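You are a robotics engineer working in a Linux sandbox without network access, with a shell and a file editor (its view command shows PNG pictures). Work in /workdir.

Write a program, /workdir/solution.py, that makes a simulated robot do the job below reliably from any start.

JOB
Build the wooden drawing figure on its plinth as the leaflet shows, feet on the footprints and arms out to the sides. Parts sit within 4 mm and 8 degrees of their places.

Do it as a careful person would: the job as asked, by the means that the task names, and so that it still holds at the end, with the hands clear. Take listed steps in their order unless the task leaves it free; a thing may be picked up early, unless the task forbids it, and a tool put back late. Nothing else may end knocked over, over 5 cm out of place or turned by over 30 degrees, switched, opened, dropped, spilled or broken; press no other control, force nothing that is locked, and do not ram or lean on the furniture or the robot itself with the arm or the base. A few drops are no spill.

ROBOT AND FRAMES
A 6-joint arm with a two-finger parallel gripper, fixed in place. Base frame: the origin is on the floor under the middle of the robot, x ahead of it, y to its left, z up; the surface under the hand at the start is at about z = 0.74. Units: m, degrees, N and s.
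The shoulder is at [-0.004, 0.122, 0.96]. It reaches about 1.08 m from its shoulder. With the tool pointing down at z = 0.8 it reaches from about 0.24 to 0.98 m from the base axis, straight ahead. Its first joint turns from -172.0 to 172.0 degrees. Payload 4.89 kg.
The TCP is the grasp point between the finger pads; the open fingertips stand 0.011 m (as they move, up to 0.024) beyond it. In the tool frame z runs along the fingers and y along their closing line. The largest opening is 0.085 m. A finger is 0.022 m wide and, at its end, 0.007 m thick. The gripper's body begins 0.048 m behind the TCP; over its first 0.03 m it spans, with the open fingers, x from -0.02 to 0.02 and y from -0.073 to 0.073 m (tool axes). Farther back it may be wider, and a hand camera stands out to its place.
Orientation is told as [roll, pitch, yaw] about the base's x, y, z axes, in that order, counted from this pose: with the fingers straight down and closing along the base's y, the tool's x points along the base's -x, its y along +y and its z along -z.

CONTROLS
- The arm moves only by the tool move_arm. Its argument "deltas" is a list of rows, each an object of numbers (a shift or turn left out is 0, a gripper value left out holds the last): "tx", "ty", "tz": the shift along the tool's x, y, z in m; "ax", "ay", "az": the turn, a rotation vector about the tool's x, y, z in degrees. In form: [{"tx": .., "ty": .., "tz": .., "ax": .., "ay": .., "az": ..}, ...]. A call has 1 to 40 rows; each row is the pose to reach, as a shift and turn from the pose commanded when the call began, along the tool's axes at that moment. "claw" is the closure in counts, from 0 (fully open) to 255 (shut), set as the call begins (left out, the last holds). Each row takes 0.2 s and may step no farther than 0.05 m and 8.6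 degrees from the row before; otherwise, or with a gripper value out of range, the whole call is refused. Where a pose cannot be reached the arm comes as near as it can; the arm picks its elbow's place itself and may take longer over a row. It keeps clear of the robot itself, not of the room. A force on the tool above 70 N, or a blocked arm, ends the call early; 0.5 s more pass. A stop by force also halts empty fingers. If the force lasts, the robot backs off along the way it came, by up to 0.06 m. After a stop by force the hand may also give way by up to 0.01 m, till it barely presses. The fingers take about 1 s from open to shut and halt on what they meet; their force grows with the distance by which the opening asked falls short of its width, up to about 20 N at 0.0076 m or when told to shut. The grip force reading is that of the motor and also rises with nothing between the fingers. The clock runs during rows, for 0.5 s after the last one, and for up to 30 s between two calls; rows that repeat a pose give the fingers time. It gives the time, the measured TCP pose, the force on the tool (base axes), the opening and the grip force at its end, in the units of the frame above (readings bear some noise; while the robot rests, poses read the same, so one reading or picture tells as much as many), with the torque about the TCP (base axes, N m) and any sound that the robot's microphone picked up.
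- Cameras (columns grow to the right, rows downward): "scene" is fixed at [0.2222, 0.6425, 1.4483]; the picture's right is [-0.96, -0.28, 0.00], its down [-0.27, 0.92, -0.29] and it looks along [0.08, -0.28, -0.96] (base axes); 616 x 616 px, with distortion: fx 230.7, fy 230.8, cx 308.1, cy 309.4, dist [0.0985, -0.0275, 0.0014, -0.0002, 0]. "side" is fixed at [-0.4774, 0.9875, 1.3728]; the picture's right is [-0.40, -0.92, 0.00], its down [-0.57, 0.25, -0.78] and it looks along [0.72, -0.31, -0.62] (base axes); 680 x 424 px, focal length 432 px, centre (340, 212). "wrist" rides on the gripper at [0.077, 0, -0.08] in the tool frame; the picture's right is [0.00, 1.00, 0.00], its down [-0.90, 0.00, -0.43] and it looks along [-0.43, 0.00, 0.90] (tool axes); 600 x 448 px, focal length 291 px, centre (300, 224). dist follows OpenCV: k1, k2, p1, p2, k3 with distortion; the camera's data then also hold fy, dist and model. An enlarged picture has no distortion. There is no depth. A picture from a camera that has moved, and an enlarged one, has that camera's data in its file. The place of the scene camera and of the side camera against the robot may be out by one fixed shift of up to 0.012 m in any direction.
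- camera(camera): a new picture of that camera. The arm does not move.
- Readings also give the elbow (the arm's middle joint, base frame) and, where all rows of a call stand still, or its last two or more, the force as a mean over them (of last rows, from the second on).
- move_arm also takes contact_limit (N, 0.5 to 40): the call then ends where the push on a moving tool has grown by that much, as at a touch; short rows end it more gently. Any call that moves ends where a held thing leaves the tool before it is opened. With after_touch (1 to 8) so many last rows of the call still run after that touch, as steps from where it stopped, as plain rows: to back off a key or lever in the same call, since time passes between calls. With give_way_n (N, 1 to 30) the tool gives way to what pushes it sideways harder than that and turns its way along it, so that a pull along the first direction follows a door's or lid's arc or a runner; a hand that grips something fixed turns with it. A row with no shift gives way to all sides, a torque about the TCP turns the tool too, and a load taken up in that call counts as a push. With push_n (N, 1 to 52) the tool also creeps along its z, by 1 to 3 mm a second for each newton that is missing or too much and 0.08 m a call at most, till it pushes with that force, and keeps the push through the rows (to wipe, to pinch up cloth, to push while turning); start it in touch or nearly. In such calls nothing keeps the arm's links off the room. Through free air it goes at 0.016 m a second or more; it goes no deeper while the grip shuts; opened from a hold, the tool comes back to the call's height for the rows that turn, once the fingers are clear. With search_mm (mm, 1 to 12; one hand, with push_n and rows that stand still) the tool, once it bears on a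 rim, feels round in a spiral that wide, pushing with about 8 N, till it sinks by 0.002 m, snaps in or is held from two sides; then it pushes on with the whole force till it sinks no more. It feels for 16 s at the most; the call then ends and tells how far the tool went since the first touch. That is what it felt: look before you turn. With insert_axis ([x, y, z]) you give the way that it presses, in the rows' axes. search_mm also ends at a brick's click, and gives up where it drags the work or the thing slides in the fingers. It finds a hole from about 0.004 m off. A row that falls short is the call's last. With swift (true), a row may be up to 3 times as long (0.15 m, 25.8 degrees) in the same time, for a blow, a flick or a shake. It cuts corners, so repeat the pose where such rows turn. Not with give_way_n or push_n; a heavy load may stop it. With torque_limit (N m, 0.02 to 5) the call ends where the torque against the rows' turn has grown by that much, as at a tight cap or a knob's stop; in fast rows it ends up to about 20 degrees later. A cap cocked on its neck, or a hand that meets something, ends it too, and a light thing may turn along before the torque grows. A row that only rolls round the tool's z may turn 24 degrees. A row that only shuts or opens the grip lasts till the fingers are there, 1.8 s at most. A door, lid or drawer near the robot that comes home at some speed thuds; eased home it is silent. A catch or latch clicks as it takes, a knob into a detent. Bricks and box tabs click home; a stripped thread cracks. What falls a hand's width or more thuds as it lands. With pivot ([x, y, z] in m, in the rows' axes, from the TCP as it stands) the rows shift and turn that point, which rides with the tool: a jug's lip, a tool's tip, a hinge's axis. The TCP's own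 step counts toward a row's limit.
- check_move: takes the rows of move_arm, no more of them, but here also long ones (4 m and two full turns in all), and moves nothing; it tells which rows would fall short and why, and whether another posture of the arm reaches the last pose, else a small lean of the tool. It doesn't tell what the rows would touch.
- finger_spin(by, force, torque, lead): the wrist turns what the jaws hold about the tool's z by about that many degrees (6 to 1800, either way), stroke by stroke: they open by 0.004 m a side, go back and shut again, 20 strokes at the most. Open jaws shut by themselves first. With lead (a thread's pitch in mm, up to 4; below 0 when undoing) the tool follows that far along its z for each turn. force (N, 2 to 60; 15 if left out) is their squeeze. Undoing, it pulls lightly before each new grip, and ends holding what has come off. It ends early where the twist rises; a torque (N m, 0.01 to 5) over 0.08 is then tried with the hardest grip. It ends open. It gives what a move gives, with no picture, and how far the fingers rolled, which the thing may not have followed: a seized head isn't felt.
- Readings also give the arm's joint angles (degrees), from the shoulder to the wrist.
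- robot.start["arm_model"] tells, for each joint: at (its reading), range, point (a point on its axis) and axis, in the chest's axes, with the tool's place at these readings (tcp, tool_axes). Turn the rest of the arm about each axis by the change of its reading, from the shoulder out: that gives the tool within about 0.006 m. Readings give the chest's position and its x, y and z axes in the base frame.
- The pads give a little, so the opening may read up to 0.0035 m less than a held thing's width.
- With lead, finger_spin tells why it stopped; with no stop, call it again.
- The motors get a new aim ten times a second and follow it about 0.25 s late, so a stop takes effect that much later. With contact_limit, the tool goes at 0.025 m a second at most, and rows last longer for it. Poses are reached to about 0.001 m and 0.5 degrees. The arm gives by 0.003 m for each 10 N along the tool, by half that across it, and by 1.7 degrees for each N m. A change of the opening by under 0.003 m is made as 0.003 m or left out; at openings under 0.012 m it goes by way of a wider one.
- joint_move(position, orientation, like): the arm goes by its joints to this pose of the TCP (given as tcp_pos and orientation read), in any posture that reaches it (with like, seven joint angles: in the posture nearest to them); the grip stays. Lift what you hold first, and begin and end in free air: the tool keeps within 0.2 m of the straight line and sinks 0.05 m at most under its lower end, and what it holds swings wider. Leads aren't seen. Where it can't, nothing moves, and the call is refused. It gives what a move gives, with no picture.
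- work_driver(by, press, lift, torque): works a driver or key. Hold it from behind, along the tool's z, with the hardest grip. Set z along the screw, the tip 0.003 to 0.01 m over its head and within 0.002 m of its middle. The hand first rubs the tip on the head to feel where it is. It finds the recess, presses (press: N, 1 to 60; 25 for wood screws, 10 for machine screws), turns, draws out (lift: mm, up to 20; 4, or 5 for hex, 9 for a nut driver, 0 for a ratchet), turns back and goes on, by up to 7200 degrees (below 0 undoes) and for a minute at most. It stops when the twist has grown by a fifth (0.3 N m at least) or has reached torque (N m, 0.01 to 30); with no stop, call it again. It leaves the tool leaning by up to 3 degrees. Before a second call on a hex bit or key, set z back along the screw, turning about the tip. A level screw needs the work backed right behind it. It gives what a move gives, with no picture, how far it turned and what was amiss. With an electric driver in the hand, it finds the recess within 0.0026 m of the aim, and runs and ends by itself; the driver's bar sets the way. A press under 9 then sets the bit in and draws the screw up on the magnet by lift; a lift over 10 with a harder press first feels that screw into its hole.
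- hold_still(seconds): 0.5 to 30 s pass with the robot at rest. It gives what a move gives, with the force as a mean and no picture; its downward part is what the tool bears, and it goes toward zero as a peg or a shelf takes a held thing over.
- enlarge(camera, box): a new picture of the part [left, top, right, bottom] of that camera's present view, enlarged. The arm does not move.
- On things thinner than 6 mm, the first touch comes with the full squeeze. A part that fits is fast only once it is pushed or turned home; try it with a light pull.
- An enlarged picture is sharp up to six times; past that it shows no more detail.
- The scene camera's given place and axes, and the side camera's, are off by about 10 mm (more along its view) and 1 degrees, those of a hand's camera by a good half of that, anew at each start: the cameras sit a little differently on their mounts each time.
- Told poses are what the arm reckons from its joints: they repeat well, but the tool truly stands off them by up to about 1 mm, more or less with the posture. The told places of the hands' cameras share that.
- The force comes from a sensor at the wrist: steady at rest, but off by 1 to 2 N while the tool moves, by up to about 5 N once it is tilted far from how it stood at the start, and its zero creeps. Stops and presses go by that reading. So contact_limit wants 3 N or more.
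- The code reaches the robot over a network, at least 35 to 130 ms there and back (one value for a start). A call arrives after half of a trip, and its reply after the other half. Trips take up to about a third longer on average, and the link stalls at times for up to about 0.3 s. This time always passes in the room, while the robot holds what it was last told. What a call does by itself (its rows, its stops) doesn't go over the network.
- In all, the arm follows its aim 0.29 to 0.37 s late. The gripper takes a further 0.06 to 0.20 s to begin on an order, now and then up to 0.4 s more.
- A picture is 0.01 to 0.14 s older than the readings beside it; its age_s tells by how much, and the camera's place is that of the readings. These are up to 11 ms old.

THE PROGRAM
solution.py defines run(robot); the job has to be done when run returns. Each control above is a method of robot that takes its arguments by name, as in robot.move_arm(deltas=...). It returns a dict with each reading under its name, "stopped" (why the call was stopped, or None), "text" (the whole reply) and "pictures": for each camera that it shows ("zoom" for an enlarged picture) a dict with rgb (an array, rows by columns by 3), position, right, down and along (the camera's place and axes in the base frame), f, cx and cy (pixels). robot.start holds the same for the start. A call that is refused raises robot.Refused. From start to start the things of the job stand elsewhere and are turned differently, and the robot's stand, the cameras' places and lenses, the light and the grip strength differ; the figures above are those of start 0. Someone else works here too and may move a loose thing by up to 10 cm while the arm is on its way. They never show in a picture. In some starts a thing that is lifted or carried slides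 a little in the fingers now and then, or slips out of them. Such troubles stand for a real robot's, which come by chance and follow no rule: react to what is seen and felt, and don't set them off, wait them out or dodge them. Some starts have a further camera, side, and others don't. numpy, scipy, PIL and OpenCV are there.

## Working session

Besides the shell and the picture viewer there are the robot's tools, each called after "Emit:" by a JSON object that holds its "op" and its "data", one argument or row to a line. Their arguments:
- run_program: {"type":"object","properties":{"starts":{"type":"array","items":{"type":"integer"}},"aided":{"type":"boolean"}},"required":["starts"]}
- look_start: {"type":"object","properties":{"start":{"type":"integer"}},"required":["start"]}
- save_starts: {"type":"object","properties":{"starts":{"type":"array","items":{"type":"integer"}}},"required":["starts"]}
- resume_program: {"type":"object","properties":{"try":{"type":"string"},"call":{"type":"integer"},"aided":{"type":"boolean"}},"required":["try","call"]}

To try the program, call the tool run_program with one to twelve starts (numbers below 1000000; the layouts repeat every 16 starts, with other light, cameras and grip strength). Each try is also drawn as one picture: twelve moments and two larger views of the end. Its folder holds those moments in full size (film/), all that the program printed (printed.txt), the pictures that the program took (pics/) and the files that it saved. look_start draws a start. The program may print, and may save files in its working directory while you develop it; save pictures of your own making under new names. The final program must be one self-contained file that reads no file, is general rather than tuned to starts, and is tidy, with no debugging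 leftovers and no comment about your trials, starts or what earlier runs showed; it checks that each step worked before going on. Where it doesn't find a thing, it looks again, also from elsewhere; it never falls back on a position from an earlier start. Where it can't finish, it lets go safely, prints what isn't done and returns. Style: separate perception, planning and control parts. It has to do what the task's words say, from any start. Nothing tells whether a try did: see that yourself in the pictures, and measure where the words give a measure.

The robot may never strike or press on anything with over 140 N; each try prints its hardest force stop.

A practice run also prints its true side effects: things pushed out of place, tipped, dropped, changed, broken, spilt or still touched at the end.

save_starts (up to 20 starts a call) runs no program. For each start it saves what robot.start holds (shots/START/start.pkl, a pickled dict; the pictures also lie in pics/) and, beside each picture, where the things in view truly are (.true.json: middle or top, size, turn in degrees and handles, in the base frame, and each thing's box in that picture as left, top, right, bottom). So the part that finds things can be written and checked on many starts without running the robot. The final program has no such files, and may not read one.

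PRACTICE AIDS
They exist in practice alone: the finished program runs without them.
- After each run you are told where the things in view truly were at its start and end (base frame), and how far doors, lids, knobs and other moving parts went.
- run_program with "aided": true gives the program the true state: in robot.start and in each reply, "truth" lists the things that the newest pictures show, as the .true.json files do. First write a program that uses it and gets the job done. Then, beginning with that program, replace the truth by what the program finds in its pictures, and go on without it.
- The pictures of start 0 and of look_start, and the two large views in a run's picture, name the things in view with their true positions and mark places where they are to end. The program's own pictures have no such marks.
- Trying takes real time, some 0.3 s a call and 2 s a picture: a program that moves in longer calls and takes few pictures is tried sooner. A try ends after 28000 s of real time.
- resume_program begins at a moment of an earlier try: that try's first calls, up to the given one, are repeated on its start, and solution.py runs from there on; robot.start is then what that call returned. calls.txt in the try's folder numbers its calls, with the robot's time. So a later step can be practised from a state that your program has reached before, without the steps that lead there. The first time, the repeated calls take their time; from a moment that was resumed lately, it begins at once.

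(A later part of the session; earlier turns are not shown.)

```bash
cd /workdir && cat src/h_scout.py src/e_kinematics.py; cat sub.py
```

```text
# ======================================================================================
# Control, part 2: going to look, and keeping what is known of the table up to date
# ======================================================================================

class Scout:
    HIGH = 0.41  # above the table; clear of the leaflet and of the finished figure

    def __init__(self, arm, world):
        self.arm, self.world = arm, world

    def travel(self, goal, opening=None):
        """Goes to a tool pose round all that is known, and sets empty fingers to the opening on the way."""
        arm = self.arm
        way, rooms = self.world.space().route(arm.aim, goal, max(opening or 0, arm.opening), arm.load)
        arm.follow(way, rooms, **({} if opening is None else {"claw": arm.claw_for(opening)}))

    def tour(self, poses, opening=None):
        """Visits those of the poses that can be reached safely; yields the number of each on arrival."""
        for number, pose in enumerate(poses):
            if self.world.space().clearance(pose, max(opening or 0, self.arm.opening), self.arm.load) > Space.TIGHT:
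                try:
                    self.travel(pose, opening)
                except NoWay:
                    continue
                yield number

    def views_from(self, poses, points, opening=None, margin=1.15):
        views = [self.arm.look(points, margin) for _ in self.tour(poses, opening)]
        if not views:
            raise Trouble("there is no place to look from")
        return views

    def views_round(self, hover, wanted, points, opening=None, margin=1.15, space=None):
        """Close views of the points from beside a hovering pose, in which the hand doesn't hide the wanted ones."""
        poses = viewpoints(space or self.world.space(), hover, wanted, opening or self.arm.opening, self.arm.load)
        return self.views_from(poses, points, opening, margin)

    def rise(self, radius=None):
        """Takes the hand up above everything, if asked also to a radius from the robot, and opens it there."""
        aim, kinematics = self.arm.aim, self.world.kinematics
        out = (aim[:3, 3] - kinematics.base) * (1, 1, 0)
        place = kinematics.base + unit(out) * (radius or np.linalg.norm(out))
        place[2] = self.world.table + self.HIGH
        bearings = (yaw_of(aim @ pose_of(rotation=TOOL_DOWN)), outward_bearing(kinematics, place))
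        poses = (kinematics.nearest_reached(pose_of(place, turn(Z * bearing) @ TOOL_DOWN)) for bearing in bearings)
        if next(self.tour([pose for pose in poses if pose is not None]), None) is None:
            raise Trouble("there is no clear way up")
        if not self.arm.load:
            self.arm.set_fingers(WIDEST)

    def withdraw(self):
        self.rise(0.45)

    def find_plinth(self):
        """Looks all round, from here and then from farther to each side, until the plinth shows."""
        kinematics, table = self.world.kinematics, self.world.table
        here = self.arm.aim[:3, 3] - kinematics.base
        places = [kinematics.base + turn(Z * pan * DEG) @ here for pan in (0, 35, -35, 70, -70)]
        poses = [pose_of(place, turn(Z * (outward_bearing(kinematics, place) + turned * DEG)) @ TOOL_DOWN)
                 for place in places for turned in (0, 80, 155, -80)]
        for _ in self.tour(poses):
            for place in plinth_places(self.arm.look(), table):
                body = fit_plinth([self.arm.look(PLINTH.points * 1.3 + place)], place)
                if body.support > 0.58:
                    return Thing(PLINTH, body.pose)
        raise Trouble("the plinth is nowhere to be seen")

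    def first_look(self):
        """Finds the plinth, calibrates the camera on it, and maps the table."""
        arm, world = self.arm, self.world
        self.rise()
        plinth = self.find_plinth()
        centre, rim_points = (*plinth.pose[:2, 3], world.table), apply(plinth.pose, PLINTH.points * 1.2)
        pairs = [(arm.look(), arm.look(rim_points))
                 for _ in self.tour(ring_round(world.kinematics, np.array(centre), 0.36, 8))]
        views, close = (list(some) for some in zip(*pairs))
        arm.white = table_white(views, plinth.pose)
        for view in views + close:
            view.white = arm.white
        for last in (False, True):
            arm.mount, body = calibrate(close, plinth)
            plinth, world.table = Thing(PLINTH, body.pose), body.pose[2, 3]
            for view in views:
                view.mount = arm.mount
            world.leaflet = [leaflet for leaflet in [find_leaflet(stereo_points(views), world.table)] if leaflet]
            world.fixed = np.concatenate([np.zeros((0, 3))] + [apply(leaflet.pose, leaflet.shape.skin(8 * MM))
                                                               for leaflet in world.leaflet])
            if not last:
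                close += self.views_from(calibration_poses(world.kinematics, plinth.middle), rim_points)
        if not body.seen:
            arm.mount = np.eye(4)
            raise Trouble("the camera could not be calibrated")
        world.steps[0].thing = plinth
        self.find_parts(views, plinth.pose[:3, 3])
        low, world.spots, world.top = survey_ground(views, world.table, world.things(), world.things() + world.leaflet)
        world.fixed = np.r_[world.fixed, low]

    def find_parts(self, views, centre):
        """Finds missing parts in wide views, and goes back to those views' places to tell them apart close up."""
        world = self.world
        for _ in range(3):
            known = world.things() + world.leaflet
            shapes = list(dict.fromkeys(world.missing))
            guesses = list(Finder(views, world.table, known, shapes).run(centre, 0.6)) if shapes else []
            rough = [some[0] for some in guesses]
            chosen = [telling_views(views, thing, known + rough) for thing in rough]
            visits, close = [view for view in views[::-1] if any(view in some for some in chosen)], [[] for _ in rough]
            for number in self.tour([view.tool for view in visits]):
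                for thing, wanted, taken in zip(rough, chosen, close):
                    if visits[number] in wanted:
                        taken.append(self.arm.look(thing.middle + 0.045 * np.r_[np.eye(3), -np.eye(3)]))
            sightings = [identify(taken, some, known + [thing for thing in rough if thing is not some[0]], world.table)
                         for taken, some in zip(close, guesses) if len(taken) > 1]
            found = share_out(sightings, world.missing)
            world.loose += found
            if not found:
                return

    def search(self, centre):
        """Looks round a point, forgets loose parts that aren't where they were, and finds missing ones."""
        world = self.world
        centre = np.array((*centre[:2], world.table))
        views = [self.arm.look() for _ in self.tour(ring_round(world.kinematics, centre, self.HIGH, 7), WIDEST)]
        world.loose = [thing for thing in world.loose if still_there(views, thing, world.things(thing))]
        self.find_parts(views, centre)

    def review(self, lost_at):
        """Checks the whole table anew, and searches farther afield while a part is missing."""
        world = self.world
        self.rise()
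        self.check_plinth()
        self.check_figure()
        plinth = world.plinth[:3, 3]
        self.search(plinth)
        afield = [plinth + 0.4 * heading(yaw_of(world.plinth) + angle * DEG) for angle in (-90, -30, -150, 20, 160)]
        for centre in [lost_at] + sorted(afield, key=lambda point: np.linalg.norm(point - lost_at)):
            if world.missing:
                self.search(centre)

    def front_views(self, points):
        """Close views of a piece of the figure from in front."""
        middle, ahead = (points.min(0) + points.max(0)) / 2, yaw_of(self.world.plinth) + np.pi / 2
        poses = (looking_at(middle, 0.27, ahead + turned * DEG, 12 * DEG) for turned in (-50, 0, 50))
        return self.views_from([pose for pose in map(self.world.kinematics.nearest_reached, poses) if pose is not None],
                               points)

    def check_plinth(self):
        """Makes sure of the plinth's place; if it has been moved, the figure has gone with it."""
        world, plinth = self.world, self.world.steps[0].thing
        outward = outward_bearing(world.kinematics, plinth.middle)
        poses = [looking_at(plinth.middle, 0.5, outward + turned * DEG, 12 * DEG) for turned in (-40, 40)]
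        views = self.views_from(poses, apply(plinth.pose, PLINTH.points * 1.3))
        body = fit(views, plinth, [4 * MM, 4 * MM, 0.3 * MM, 0, 0, 0.03], others=world.things())
        if not body.seen:
            self.rise()
            found = self.find_plinth()
            views = self.views_from(ring_round(world.kinematics, found.pose[:3, 3], self.HIGH, 3), found.points)
            body = fit_plinth(views, found.pose[:3, 3])
        if body.seen and gap(body.pose, plinth.pose)[0] > 2 * MM:
            motion = body.pose @ inverse(plinth.pose)
            for thing in world.figure:
                thing.pose = motion @ thing.pose

    def check_figure(self):
        """Looks at the figure's topmost parts and at the places of lost ones, and counts as done what is there."""
        world = self.world
        for step in world.open_steps:
            if step.shape in world.missing and all(parent.thing for parent in step.parents):
                step.thing = Thing(step.shape, step.seat(world.plinth))
        while tops := [step for step in world.steps[1:] if step.thing and not world.borne_by(step)]:
            steps = [step for step in world.steps if any(step in world.linked(top) for top in tops)]
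            views = self.front_views(np.concatenate([step.thing.points for step in steps]))
            seen = {step for step, body in fit_figure(views, steps, world.things()).items() if body.seen}
            for step in steps:
                if step.thing and seen.isdisjoint([step, *world.borne_by(step)]) and not self.find_turned(views, step):
                    world.take_out(step)
            if all(step.thing for step in steps):
                return

    def find_turned(self, views, step):
        """Tells whether a part sits on its peg turned some other way, and notes how."""
        world, moved = self.world, [step, *self.world.borne_by(step)]
        others = world.things(*(other.thing for other in moved))
        most = 180 // step.shape.symmetry if step.shape.symmetry else 0
        turns = [step.thing.pose @ pose_of(rotation=turn(Z * angle * DEG)) for angle in range(-most, most + 1, 10)]
        body = max((fit(views, Thing(step.shape, pose), [1.5 * MM, 1.5 * MM, MM, 0.08, 0.08, 0.08], others=others)
                    for pose in turns), key=lambda body: body.support)
        if body.presence < 0.8 or np.linalg.norm(body.pose[:3, 3] - step.socket) > 0.006:
            return False
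        motion = body.pose @ inverse(step.thing.pose)
        for other in moved:
            other.thing.pose = motion @ other.thing.pose
        return True

    def rests_otherwise(self, views, thing):
        """Tells whether close views show a loose part resting another way than was thought, and notes how."""
        others, table = self.world.things(thing), self.world.table
        (merit, _), (best, other) = (identify(views, guesses, others, table)[thing.shape]
                                     for guesses in ([thing], rests_like(thing, table)))
        if best < max(merit + 0.06, 0.6):
            return False
        before, thing.pose = thing.pose, other.pose
        return thing.turn_from(before) > 20 * DEG

    def locate(self, views, thing, doubt=1.0):
        """Refines a loose part's pose; it has to be there in the newest view, too."""
        others = self.world.things(thing)
        body = fit_loose(views, thing, others, doubt)
        newest = fit_loose(views[-1:], Thing(thing.shape, body.pose), others, 0.1)
        if not (body.support > 0.58 and body.seen and newest.seen):
            self.world.loose.remove(thing)
            raise Trouble(f"the {thing.shape.name} is not where it was")
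        thing.pose = body.pose


# ======================================================================================
# Planning, part 1: what the arm reaches, the room that it takes up, and its ways
# ======================================================================================

class Kinematics:
    """The arm in its elbow-up posture, with lengths from the robot's own model."""

    def __init__(self, start):
        model = start["arm_model"]
        chest = pose_of(start["chest position"], np.array(start["chest axes"]).T)
        points = apply(chest, np.array(model["point"]))
        tcp = apply(chest, np.array(model["tcp"]))
        tool_z = chest[:3, :3] @ model["tool_axes"][2]
        lateral = chest[:3, :3] @ model["axis"][1]
        self.base = points[0]
        self.offsets = (points[[1, 3, 5]] - self.base) @ lateral
        flat = points - np.outer((points - self.base) @ lateral, lateral)
        self.upper, self.fore = np.linalg.norm(flat[3] - flat[1]), np.linalg.norm(flat[4] - flat[3])
        self.hand = (tcp - points[5]) @ tool_z
        self.wrist = np.linalg.norm(tcp - self.hand * tool_z - points[5])
        limits = np.array(model["range"])[[0, 1, 3, 4, 5, 6]] + np.outer([5, 5, 12, 8, 30, 8], (1, -1))
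        limits[1, 0] = -4  # leaning farther back, the upper arm meets the robot's body
        limits[4, 0] = 30
        self.limits = np.radians(limits)

    def solve(self, tool):
        """Joint angles for a tool pose, or None if there are none."""
        z = tool[:3, 2]
        out = tool[:3, 3] - self.hand * z - self.base
        radius = np.hypot(out[0], out[1])
        if radius < self.offsets[2] + 0.05:
            return None
        pan = np.arctan2(out[1], out[0]) - np.arcsin(self.offsets[2] / radius)
        radial, lateral = heading(pan), heading(pan + np.pi / 2)
        rise = np.arctan2(z @ radial, -z[2])
        axis = np.cos(rise) * radial + np.sin(rise) * Z
        r, h = out @ radial - self.wrist * np.cos(rise), out[2] - self.wrist * np.sin(rise)
        bend = (r * r + h * h - self.upper ** 2 - self.fore ** 2) / (2 * self.upper * self.fore)
        if abs(bend) > 1:
            return None
        bend = np.arccos(bend)
        lift = np.arctan2(r, h) - np.arctan2(self.fore * np.sin(bend), self.upper + self.fore * np.cos(bend))
        return np.array([pan, lift, bend, lift + bend + rise, np.arccos(z @ lateral),
                         np.arctan2(tool[:3, 1] @ axis, -tool[:3, 0] @ axis)])

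    def reaches(self, tool):
        joints = self.solve(tool)
        return joints is not None and np.all((joints > self.limits[:, 0]) & (joints < self.limits[:, 1]))

    def forward(self, joints):
        """The tool's pose, and the links as capsules (end, end, radius)."""
        pan, lift, bend, pitch, lean, roll = joints
        radial, lateral = heading(pan), heading(pan + np.pi / 2)
        rise = pitch - lift - bend
        axis, down = np.cos(rise) * radial + np.sin(rise) * Z, np.sin(rise) * radial - np.cos(rise) * Z
        z = np.cos(lean) * lateral + np.sin(lean) * down
        other = np.cos(lean) * down - np.sin(lean) * lateral
        x, y = -np.cos(roll) * axis - np.sin(roll) * other, np.sin(roll) * axis - np.cos(roll) * other
        elbow = self.base + self.upper * (np.sin(lift) * radial + np.cos(lift) * Z)
        inner = elbow + self.fore * (np.sin(lift + bend) * radial + np.cos(lift + bend) * Z) + self.offsets[1] * lateral
        wrist = inner + (self.offsets[2] - self.offsets[1]) * lateral
        crossing = wrist + self.wrist * axis
        tool = pose_of(crossing + self.hand * z, np.c_[x, y, z])
        return tool, [(self.base + self.offsets[0] * lateral, elbow + self.offsets[0] * lateral, 0.065),
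                      (elbow + self.offsets[1] * lateral, inner, 0.055),
                      (inner - 0.025 * lateral, wrist + 0.01 * lateral, 0.048),
                      (wrist - 0.025 * axis, crossing, 0.048),
                      (crossing - 0.025 * z, tool[:3, 3] - 0.12 * z, 0.044),
                      (*apply(tool, [(0.082, -0.012, -0.09), (0.082, 0.012, -0.09)]), 0.028),
                      (*apply(tool, [(0.03, 0, -0.11), (0.075, 0, -0.105)]), 0.022)]

    def nearest_reached(self, tool):
        """The pose moved toward the robot or away from it until it is in reach, or None."""
        inward = unit((self.base - tool[:3, 3]) * (1, 1, 0))
        poses = (shifted(tool, inward * k * 0.02) for k in sorted(range(-15, 16), key=abs))
        return next((pose for pose in poses if self.reaches(pose)), None)


class Space:
    """The table and what stands on it, as points that the arm has to keep clear of."""
    ROOMY = 0.025
    TIGHT = 0.003
    LINK_MARGIN = 0.008

    def __init__(self, kinematics, table, top, fixed, things):
        self.kinematics, self.table, self.top = kinematics, table, top
        self.points = np.concatenate([fixed] + [apply(thing.pose, thing.shape.skin(4 * MM)) for thing in things])
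        self.points = self.points[np.argsort(-self.points[:, 2])]
        self.depths = -self.points[:, 2]

    def floor_under(self, thing):
        return max(self.table, thing.points[:, 2].min())

    def above(self, height):
        return self.points[:np.searchsorted(self.depths, -height)]

    def posture_clearance(self, joints, opening, load=None):
        """The least distance from the arm, the hand and its load to anything, up to a little more than ROOMY."""
        tool, links = self.kinematics.forward(joints)
        least = 1.5 * self.ROOMY
        for start, end, radius in links:
            bottom = min(start[2], end[2]) - radius - self.LINK_MARGIN
            least = min(least, bottom - self.table)
            out, along = self.above(bottom - least) - start, end - start
            if len(out):
                out -= np.clip(out @ along / (along @ along), 0, 1)[:, None] * along
                least = min(least, np.sqrt(np.einsum("ij,ij->i", out, out).min()) - radius - self.LINK_MARGIN)
        bottom = hand_bottom(tool, opening)
        least = min(least, bottom - self.table + MM, box_clearance(apply(inverse(tool), self.above(bottom - least)),
                                                                   finger_boxes(opening)))
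        if load is not None:
            pose, corners = tool @ load.pose, load.shape.points
            bottom = np.min(corners @ pose[2, :3]) + pose[2, 3]
            local = apply(inverse(pose), self.above(bottom - least))
            outside = np.maximum(corners.min(0) - local, local - corners.max(0)).max(1)
            least = min(least, bottom - self.table, outside.min(initial=1.0))
        return least

    def clearance(self, tool, opening, load=None):
        if not self.kinematics.reaches(tool):
            return -1.0
        return self.posture_clearance(self.kinematics.solve(tool), opening, load)

    def way_through(self, stops, at_ends):
        """Postures about a centimetre apart through the tool poses, and the clearance that each should have."""
        postures, wanted = [], []
        for index, (start, end) in enumerate(zip(stops, stops[1:])):
            first, last = self.kinematics.solve(start), self.kinematics.solve(end)
            count = int(np.abs(last - first) @ (54, 54, 36, 22, 22, 34)) + 2
            sideways = np.linalg.norm((end - start)[:2, 3]) + 0.1 * gap(start, end)[1]
            room = np.clip(0.15 * sideways, 2 * self.TIGHT, self.ROOMY)
            postures += list(np.linspace(first, last, count + 1)[1:])
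            wanted += [min(room, at_ends) if index in (0, len(stops) - 2) and sideways < 0.12 else room] * count
        return postures, wanted

    def drop_risk(self, postures, load):
        """A measure of how long the load is carried where a fall could take it off the table."""
        places = np.array([apply(self.kinematics.forward(joints)[0], load.middle) for joints in postures[::-12]])
        scatter = 0.35 * np.maximum(places[:, 2] - self.table, 0) + 0.01
        return len(postures) * np.mean(np.exp(-np.maximum(inset(places[:, :2], self.top), 0) / scatter) + 0.04)

    def route(self, start, goal, opening, load=None):
        """Tool poses and their clearances along the lowest clear way; with a load, along the safest for it."""
        if self.kinematics.solve(start) is None or not self.kinematics.reaches(goal):
            raise NoWay("a pose is out of reach")
        at_ends = min(self.posture_clearance(self.kinematics.solve(pose), opening, load) for pose in (start, goal)) - MM
        far = load and np.dot(gap(start, goal), (1, 0.1)) > 0.15
        detours = itertools.chain(self.detours(start, goal), self.low_detours(start, goal) if far else ())
        ways = (self.way_through([start, *vias, goal], at_ends) for vias in detours
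                if all(via is not None for via in vias))
        best, best_score = None, -np.inf
        for postures, wanted in sorted(ways, key=lambda way: self.drop_risk(way[0], load)) if far else ways:
            score, rooms = 1.0, np.zeros(len(postures))
            for index in sorted(range(len(postures)), key=lambda index: index * 0.618 % 1):
                least = rooms[index] = self.posture_clearance(postures[index], opening, load)
                if least < wanted[index]:
                    score = min(score, least / max(wanted[index], MM) if least > min(self.TIGHT, at_ends) else -np.inf)
                if score <= best_score:
                    break
            else:
                best, best_rooms, best_score = postures, rooms, score
            if best_score >= 1:
                break
        if best is None:
            raise NoWay("there is no clear way")
        return [self.kinematics.forward(joints)[0] for joints in best[:-1]] + [goal], best_rooms

    def detours(self, start, goal):
        """Stops between two tool poses: none, then ever higher ones, then such that swerve on the way up or down."""
        def raised(pose, height, aside=0):
            rise = max(min(start[2, 3], goal[2, 3]) + height - pose[2, 3], 0)
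            return self.kinematics.nearest_reached(shifted(pose, Z * rise + aside))

        yield []
        for height in (0.03, 0.06, 0.1, 0.15, 0.2, 0.26, 0.32, 0.4):
            first, last = raised(start, height), raised(goal, height)
            if first is None or last is None:
                continue
            yield [first, last]
            middle = self.kinematics.forward((self.kinematics.solve(first) + self.kinematics.solve(last)) / 2)[0]
            for pull in (0.12, 0.24):
                drawn_in = shifted(middle, unit((self.kinematics.base - middle[:3, 3]) * (1, 1, 0)) * pull)
                if self.kinematics.reaches(drawn_in):
                    yield [first, drawn_in, last]
        for aside in (0.08 * heading(angle * DEG) for angle in range(0, 360, 45)):
            yield [raised(start, 0.1, aside), raised(start, 0.38, aside), raised(goal, 0.38)]
            yield [raised(start, 0.38), raised(goal, 0.38, aside), raised(goal, 0.1, aside)]

    def low_detours(self, start, goal):
        """Stops with which the hand turns and goes much of its way low over the table, and is high only briefly."""
        low, high = sorted((start, goal), key=lambda pose: pose[2, 3])
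        along = (high - low)[:3, 3] * (1, 1, 0)
        for lift, share, aside, over in itertools.product((0.04, 0.09), (0, 0.4), (0, 0.07, -0.07), (0, 0.04)):
            place = low[:3, 3] + share * along + aside * unit(np.cross(Z, along)) + Z * lift
            top = max(high[2, 3] + over, place[2])
            stops = [shifted(low, Z * lift), pose_of(place, high[:3, :3]), pose_of((*place[:2], top), high[:3, :3]),
                     shifted(high, Z * (top - high[2, 3]))]
            yield [self.kinematics.nearest_reached(stop) for stop in stops[::1 if low is start else -1]]


def box_clearance(local, boxes):
    """The least distance from points in the tool frame to the hand's boxes."""
    local = np.c_[np.abs(local[:, :2]), local[:, 2]]
    x, y, z = local[(local[:, 0] < 0.06) & (local[:, 1] < 0.115)].T[:, :, None]
    half, inner, outer, back, front = boxes.T
    return np.max([x - half, inner - y, y - outer, back - z, z - front], 0).min(initial=1.0)


import os
def full(p): return p if os.path.exists(p) else f'/workdir/src/{p}.py'
def sub(path, old, new, count=1):
    path=full(path); s=open(path).read(); assert old in s, (path, old[:60]); open(path,'w').write(s.replace(old,new,count))
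def between(path, a, b, new):
    path=full(path); s=open(path).read(); i=s.index(a); j=s.index(b,i) if b else len(s); open(path,'w').write(s[:i]+new+s[j:])
```

```bash
cd /workdir && cat src/d_survey.py | sed -n 150,368p; cat dev.py
```

```text
    low, high = np.floor(corners.min(0)).astype(int), np.ceil(corners.max(0)).astype(int) + 1
    mask = np.zeros((high - low)[::-1] * 3, np.uint8)
    for points in outlines:
        cv2.fillConvexPoly(mask, cv2.convexHull(np.round(((points - low) * 3 + 1) * 8).astype(np.int32)), 255, shift=3)
    mask = cv2.resize(mask, None, fx=1 / 3, fy=1 / 3, interpolation=cv2.INTER_AREA).astype(np.float32) / 255
    (left, top), (right, bottom) = middle + low - play, middle + high + play
    return cv2.matchTemplate(np.ascontiguousarray(evidence[top:bottom, left:right]), mask, cv2.TM_CCORR)


def stereo_points(views):
    """Points in the room at which features of two pictures meet."""
    sift, features, points = cv2.SIFT_create(contrastThreshold=0.02), [], [np.zeros((0, 3))]
    for view in views:
        free = 1 - cv2.dilate(view.silhouette(view.screens), np.ones((15, 15), np.uint8))
        keys, looks = sift.detectAndCompute(cv2.cvtColor(view.rgb, cv2.COLOR_RGB2GRAY), free)
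        if len(keys) > 1:
            rays = view.rays([key.pt for key in keys])
            features.append((view.pose[:3, 3], rays / np.linalg.norm(rays, axis=1)[:, None], looks))
    for (eye, rays, looks), (other_eye, other_rays, other_looks) in itertools.combinations(features, 2):
        pairs = [(best.queryIdx, best.trainIdx) for best, second in cv2.BFMatcher().knnMatch(looks, other_looks, 2)
                 if best.distance < 0.8 * second.distance]
        a, b = (some[np.array(pairs, int).reshape(-1, 2)[:, k]] for k, some in enumerate((rays, other_rays)))
        normals, base = np.cross(a, b), other_eye - eye
        sines = np.linalg.norm(normals, axis=1) + 1e-9
        reach = np.sum(np.cross(base, b) * normals, 1) / sines ** 2
        good = (sines > 0.12) & (np.abs(normals @ base) / sines < 3 * MM) & (reach > 0.1) & (reach < 1.0)
        points.append((eye + a * reach[:, None])[good])
    return np.concatenate(points)


def find_leaflet(points, table):
    """The standing leaflet, from the steep plane that most raised points lie on, or None."""
    points, random, best = points[points[:, 2] > table + 0.025], np.random.default_rng(0), []
    for corners in random.choice(points, (400, 3)) if len(points) > 30 else ():
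        normal = unit(np.cross(corners[1] - corners[0], corners[2] - corners[0]))
        on_it = points[np.abs((points - corners[0]) @ normal) < 5 * MM]
        if len(on_it) > len(best) and 0.05 < abs(normal[2]) < 0.85:
            best = on_it
    if len(best) < 30:
        return None
    best = best[cKDTree(best).query(best, 4)[0][:, -1] < 0.04]
    middle = best.mean(0)
    normal = np.linalg.svd(best - middle, full_matrices=False)[2][2]
    normal *= np.sign(normal[2])
    across = unit(np.cross(Z, normal))
    up = np.cross(normal, across)
    left, right = np.percentile((best - middle) @ across, (0.5, 99.5))
    width, height = LEAFLET_SIZE
    sheet = [(x, y, z) for x in (min(right - width, left - 0.02), max(left + width, right + 0.02))
             for y in (0, height) for z in (0, 3 * MM)]
    return Thing(Shape("leaflet", [np.array(sheet) / MM]),
                 pose_of(middle - up * (middle[2] - table) / up[2], np.c_[across, up, normal]))


def survey_ground(views, table, parts, things):
    """Points on the low things among the parts, such as the peg board; bare places; and the top's corners."""
    cell, places = 5 * MM, np.array([part.middle[:2] for part in parts])
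    grid = level_grid(places.mean(0), 0.6, cell, table + 0.6 * BOARD_HEIGHT)
    coloured, lit, count = np.zeros((3, *grid.shape[:2]), np.float32)
    for view in views:
        light, yellow, red = np.moveaxis(view.sample(view.tones(0.7), view.project(grid)), -1, 0)
        seen = in_sight(view, grid, things)
        coloured += seen & ((red > 0.09) | (yellow > 0.2))
        lit += seen & (np.abs(red) < 0.06) & (np.abs(yellow) < 0.1) & (light > -0.3)
        count += seen
    raised = ndimage.binary_opening(ndimage.gaussian_filter(coloured - 0.45 * count, 0.8) > 0.01, iterations=2)
    outside = -inset(grid[..., :2], np.r_[places, places + 0.01, places - (0.01, 0)])
    clean = ndimage.binary_closing((lit > np.maximum(0.4 * count, 1)) | (outside < 0), iterations=3) & ~raised
    room = ndimage.distance_transform_edt(clean) * cell
    bare = ((room > 0.05) & (outside < 0.16))[::4, ::4]
    patches = ndimage.label(room > 0.02)[0]
    top = np.r_[grid[np.isin(patches, patches[(outside < 0) & (patches > 0)])][:, :2], places]
    return (grid[raised & (outside < 0.1)] * (1, 1, 0) + Z * (table + BOARD_HEIGHT),
            grid[::4, ::4][bare] * (1, 1, 0) + Z * table, top[ConvexHull(top).vertices])


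def lengthwise(thing):
    """The rotation about the vertical that takes x along a thing's length, as seen from above."""
    length = np.linalg.svd((thing.points - thing.middle)[:, :2], full_matrices=False)[2][0]
    return turn(Z * np.arctan2(length[1], length[0]))


def rests_like(thing, table):
    """All the ways that a part could rest on the patch that the thing covers."""
    def patch(other):
        local = other.points @ lengthwise(thing)
        return lengthwise(thing) @ (*(local.min(0) + local.max(0))[:2] / 2, max(local[:, 2].min(), table))

    for rest, half in itertools.product(thing.shape.rests, (0, np.pi)):
        rotation = lengthwise(thing) @ turn(Z * half) @ lengthwise(Thing(thing.shape, rest)).T
        other = Thing(thing.shape, pose_of(Z * table, rotation) @ rest)
        yield Thing(thing.shape, shifted(other.pose, patch(thing) - patch(other)))


def fit_loose(views, thing, others, doubt=1.0):
    """Fits a part that stands or lies by itself."""
    frame = pose_of(thing.middle, lengthwise(thing))
    shaped = thing.shape.symmetry > 0
    turns = (0.005, 0.005, 0.15 * shaped) if thing.upright else (0.25 * shaped, 0.12, 0.15)
    return fit(views, thing, np.r_[3 * MM, 3 * MM, 1.5 * MM, turns] * doubt, frame, others)


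def overlap(views, thing, others):
    """From 0 to 1: how well the thing's silhouettes cover the wood that is seen there, and nothing else."""
    both, either = 0.0, 1e-9
    for view in views:
        wood, counts = woodness(view.tones(0.7)), 1 - view.silhouette([*others, *view.screens])
        inside = view.silhouette([thing])
        near = cv2.distanceTransform(1 - inside, cv2.DIST_L2, 3) * view.pixel_size(thing.middle) < 5 * MM
        both += np.sum(counts * wood * inside)
        either += np.sum(counts * near * np.maximum(wood, inside))
    return both / either


def showing(view, thing, others):
    """The share of the thing's surface that lies in the picture and that nothing else covers."""
    points = apply(thing.pose, thing.shape.skin(8 * MM))
    front = [other for other in others if other is not thing and (
        other.shape.name == "leaflet" or view.local(other.middle)[2] < view.local(thing.middle)[2])]
    return in_sight(view, points[None], front).mean()


def telling_views(views, thing, others):
    """Three views that show a thing well, from sides as different as may be."""
    sights = [(showing(view, thing, others), unit(thing.middle - view.pose[:3, 3]), view) for view in views]
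    sights, chosen, ways = [sight for sight in sights if sight[0] > 0.4], [], [-Z]
    while sights and len(chosen) < 3:
        best = max(sights, key=lambda sight: sight[0] ** 2 * min(0.7, *(angle_between(sight[1], way) for way in ways)))
        sights = [sight for sight in sights if sight is not best]
        chosen.append(best[2])
        ways.append(best[1])
    return chosen


def still_there(views, thing, others):
    """Whether wide views agree with a loose part's pose, or don't show its place."""
    views = [view for view in views if showing(view, thing, others) > 0.7]
    return len(views) < 2 or overlap(views, thing, others) > 0.5


def identify(views, guesses, others, table):
    """For each shape among the guesses, its merit from 0 to 1 and the thing that fits the pictures best."""
    best = {}
    for guess in guesses:
        body = fit_loose(views, guess, others)
        thing = Thing(guess.shape, body.pose)
        sunk = max(table - 2 * MM - thing.points[:, 2].min(), 0)
        merit = body.support * overlap(views, thing, others) * np.exp(-(sunk / (4 * MM)) ** 2)
        best[guess.shape] = max(best.get(guess.shape, (-1, None)), (merit, thing), key=lambda pair: pair[0])
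    return best


def share_out(sightings, shapes):
    """Gives each of the shapes to at most one of the things sighted, so that they fit best as a whole."""
    merits = np.array([[sighting.get(shape, (0,))[0] for shape in shapes] for sighting in sightings])
    pairs = zip(*linear_sum_assignment(-merits)) if sightings else ()
    return [sightings[row][shapes[column]][1] for row, column in pairs
            if merits[row, column] > max(0.3, 0.8 * max(merit for merit, _ in sightings[row].values()))]


def stray_wood(view, things, point):
    """Whether the picture shows wood near a point of the table that none of the things accounts for."""
    size = view.pixel_size(point)
    known = cv2.distanceTransform(1 - view.silhouette([*things, *view.screens]), cv2.DIST_L2, 3) * size < 6 * MM
    stray = ndimage.binary_opening((woodness(view.tones(1)) > 0.7) & ~known, iterations=int(4.5 * MM / size) + 1)
    rays = view.rays(np.argwhere(stray)[:, ::-1])
    hits = view.pose[:3, 3] + rays * ((point[2] - view.pose[2, 3]) / np.minimum(rays[:, 2:], -0.01))
    return np.sum(np.linalg.norm(hits - point, axis=1) < 0.09) * size ** 2 > 200 * MM ** 2


def fit_held(view, load):
    """The held part's pose in the tool frame, and whether it hangs as it was taken but for its height.

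    One picture tells little about distance, so only slides along the fingers and turns between them are weighed.
    """
    views, pads, spin = [view.from_tool()], pose_of(Z * 0.015), 0.05 * (load.shape.symmetry > 0)
    taken = fit(views, load, [0.3 * MM, 0.7 * MM, 0.4 * MM, 0.025, 0.007, spin], pads)
    slides = [pose_of(Z * shift * MM, turn(Y * angle * DEG))
              for shift in (-3, 0, 3, 6, 10) for angle in range(-15, 16, 5)]
    rolls = [pose_of(rotation=turn(X * angle * DEG)) for angle in (-14, -7, 7, 14)]
    rivals = [fit(views, Thing(load.shape, pads @ motion @ inverse(pads) @ load.pose),
                  [0.3 * MM, 0.7 * MM, 1.5 * MM, 0.03, 0.04, spin], pads) for motion in slides + rolls]
    gains = [(rival.support - taken.support) * taken.length - np.dot(gap(rival.pose, taken.pose), (0.2, 0.012))
             for rival in rivals]
    slid = rivals[np.argmax(gains)]
    shift = view.tool[:3, :3] @ (slid.pose - taken.pose)[:3, 3]
    untilted = angle_between(slid.pose[:3, 2], taken.pose[:3, 2]) < 2.5 * DEG
    if max(gains) < 6 * MM or (untilted and np.linalg.norm(shift) < 1.5 * MM):
        return taken, taken.support > 0.5
    return slid, slid.support > 0.75 and untilted and np.linalg.norm(shift[:2]) < 1.2 * MM and abs(shift[2]) < 8 * MM


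def figure_bodies(steps):
    """Bodies for parts of the figure, each riding on the one that bears it."""
    bodies = {}
    for step in steps:
        parent, spin = bodies.get(step.parents[0]) if step.pegs else None, 0.05 * (step.shape.symmetry > 0)
        if step.pegs:
            error = step.socket - step.thing.pose[:3, 3]
            step.thing.pose = shifted(step.thing.pose, error if parent else error * Z)
        shift = (0.5, 0.5, 0.4) if parent else (1.5, 1.5, 0.8)
        bodies[step] = Body(step.thing, np.r_[np.array(shift) * MM, step.play, step.play, spin], parent=parent)
    return list(bodies.values())


def fit_figure(views, steps, others):
    """Fits parts of the figure, from where they were and after a wider search, and moves those that show."""
    others = [thing for thing in others if all(thing is not step.thing for step in steps)]
    fits = [Fitter(views, figure_bodies(steps), others).run(search) for search in (False, True)]
    bodies = dict(zip(steps, max(fits, key=lambda some: sum((body.support + body.presence - 1) * body.length
                                                            for body in some))))
    poses = {step: body.pose for step, body in bodies.items() if body.length > 0.02 and body.seen}
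    for step, body in bodies.items():
        if step not in poses:
            body.state = np.zeros(6)
        step.thing.pose = poses.get(step, body.pose)
    return bodies




# ---------------- development hooks (not part of the final program) ----------------
import pickle, time as _time
np.set_printoptions(precision=2, suppress=True, linewidth=200)
LOG, NOTES, CTX = [], [], {}
def note(*a):
    NOTES.append(f"[{CTX['b'].arm.reading['time']:.0f}|{len(LOG)}] " + ' '.join(str(x) for x in a))
def ps(P): return f'{P[:3,3]*1000} rv {turn_vector(P[:3,:3])/DEG}'
def _wrap(owner, name, after=None, before=None):
    old = owner[name] if isinstance(owner, dict) else getattr(owner, name)
    def new(*a, **k):
        if before: before(*a, **k)
        r = old(*a, **k)
        if after: after(r, *a, **k)
        return r
    if isinstance(owner, dict): owner[name] = new
    else: setattr(owner, name, new)
G = globals()
def _look(v, arm, *a, **k):
    import sys
    f = sys._getframe(2); names = []
    while f and len(names) < 3:
        if not f.f_code.co_name.startswith('<') and f.f_code.co_name != 'new': names.append(f.f_code.co_name)
        f = f.f_back
    v.index = len(LOG); w = CTX['b'].world
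    LOG.append(('/'.join(names), dict(jpg=cv2.imencode('.jpg', v.rgb, [1, 97, cv2.IMWRITE_JPEG_SAMPLING_FACTOR, cv2.IMWRITE_JPEG_SAMPLING_FACTOR_444])[1], f=v.focal, cx=v.centre[0]+.5, cy=v.centre[1]+.5), v.tool, v.mount, v.white, arm.opening,
                arm.load and (arm.load.shape.name, arm.load.pose), [(t.shape.name, t.pose) for t in w.things()]))
_wrap(Arm, 'look', _look)
idx = lambda views: [v.index for v in views]
_wrap(G, 'calibrate', lambda r, *a: note('calib', ps(r[0]), 'plinth', ps(r[1].pose), round(r[1].support, 2)))
_wrap(G, 'identify', lambda r, v, g, o, t: isinstance(g, list) and len(g) > 1 and note('ident', idx(v), g[0].middle[:2], ' '.join(f'{s.name}{"" if t.upright else "~"}:{m:.2f}' for s, (m, t) in sorted(r.items(), key=lambda x: -x[1][0])[:3])))
_wrap(G, 'share_out', lambda r, *a: note('found', [t.shape.name + ('' if t.upright else '~') for t in r]))
_wrap(G, 'still_there', lambda r, v, t, o: r or note('gone', t.shape.name, t.middle))
_wrap(G, 'stray_wood', lambda r, v, *a: r and note('stray', v.index))
def _held(r, view, load):
    pads = pose_of(Z*.015)
    note('  held' if r[1] else '  SLID', view.index, ps(inverse(pads) @ r[0].pose @ inverse(load.pose) @ pads), round(r[0].support, 2), round(r[0].length*1000))
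_wrap(G, 'fit_held', _held)
def _fig(r, views, steps, others):
    P = CTX['b'].world.plinth
    for st, b in r.items():
        note('  fig', idx(views), st.name, 'state', b.state[:3]*1000, 'off', ps(inverse(st.drawn(P)) @ st.thing.pose), round(b.support, 2), round(b.length*1000))
_wrap(G, 'fit_figure', _fig)
def _loc(self, views, thing, doubt=1.):
    b = fit_loose(views, thing, self.world.things(thing), doubt); n = fit_loose(views[-1:], Thing(thing.shape, b.pose), self.world.things(thing), .1)
    note('  locate', idx(views), thing.shape.name, b.state[:3]*1000, b.state[3:]/DEG, round(b.support, 2), round(n.support, 2))
_wrap(Scout, 'locate', before=_loc)
_wrap(Builder, 'carry_out', before=lambda s, m: note('=====', m.step.name if m.step else 'stage ' + m.thing.shape.name, m.thing.middle, 'cost %.2f' % m.cost, 'lean %d -> %d' % tuple(angle_between((p @ m.grasp.tool)[:3, 2], -Z)/DEG for p in (m.thing.pose, m.goal)), 'w', m.grasp.width, 'to', m.goal[:3, 3]))
_wrap(Arm, 'grip', lambda r, a, t, g: note('  grip', r, a.opening, round(g.width, 4), 'F', a.force))
_wrap(Arm, 'release', before=lambda a, g: note('  release F', a.force))
_old_send = Arm.send
def _send(a, *x, **k):
    f0 = a.force
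    try:
        r = _old_send(a, *x, **k)
        if k.get('contact_limit') == 9: note('  INSERT err', (a.pose - x[0][-1])[:3, 3]*1000, 'dF tool', a.pose[:3, :3].T @ (a.force - f0))
        if not r and not a.reading['stopped']: note('  SHORT', ps(x[0][-1]), ps(a.pose), a.reading['text'][:300])
        return r
    finally:
        heard = [l for l in a.reading['text'].split('\n') if 'heard' in l]
        if a.reading['stopped'] or heard: note('  STOP', str(a.reading['stopped'])[:60], heard, round(a.opening, 4), a.pose[:3, 3]*1000, a.force)
Arm.send = _send
_wrap(Scout, 'review', before=lambda s, p: note('REVIEW', p))
_wrap(Scout, 'search', before=lambda s, p: note('search', p))
_print = print
def print(*a): note('PRINT', *a); _print(f"{CTX['b'].arm.reading['time']:.0f}s", *a)
_wrap(Builder, '__init__', lambda r, b, robot: CTX.update(b=b))
_run = run
def run(robot):
    try: _run(robot)
    finally:
        import resource; note('RSS', resource.getrusage(0).ru_maxrss // 1024, 'cpu', round(_time.process_time()))
        open('notes.txt', 'w').write('\n'.join(NOTES)); w = CTX['b'].world
        pickle.dump((LOG, {k: v for k, v in robot.start.items() if k in ('arm_model', 'chest position', 'chest axes')}, dict(fixed=w.fixed, spots=w.spots, top=w.top, table=w.table)), open('log.pkl', 'wb'))
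_wrap(Scout, 'rests_otherwise', lambda r, s, v, t: r and note('OTHERWISE', idx(v), t.shape.name, t.pose[2, :3]))
_wrap(Arm, 'follow', before=lambda a, way, rooms, **k: rooms.min() < .008 and note('  TIGHT', (rooms[[0, -1]]*1000).round(), round(rooms.min()*1000, 1), way[int(rooms.argmin())][:3, 3]*1000))
```

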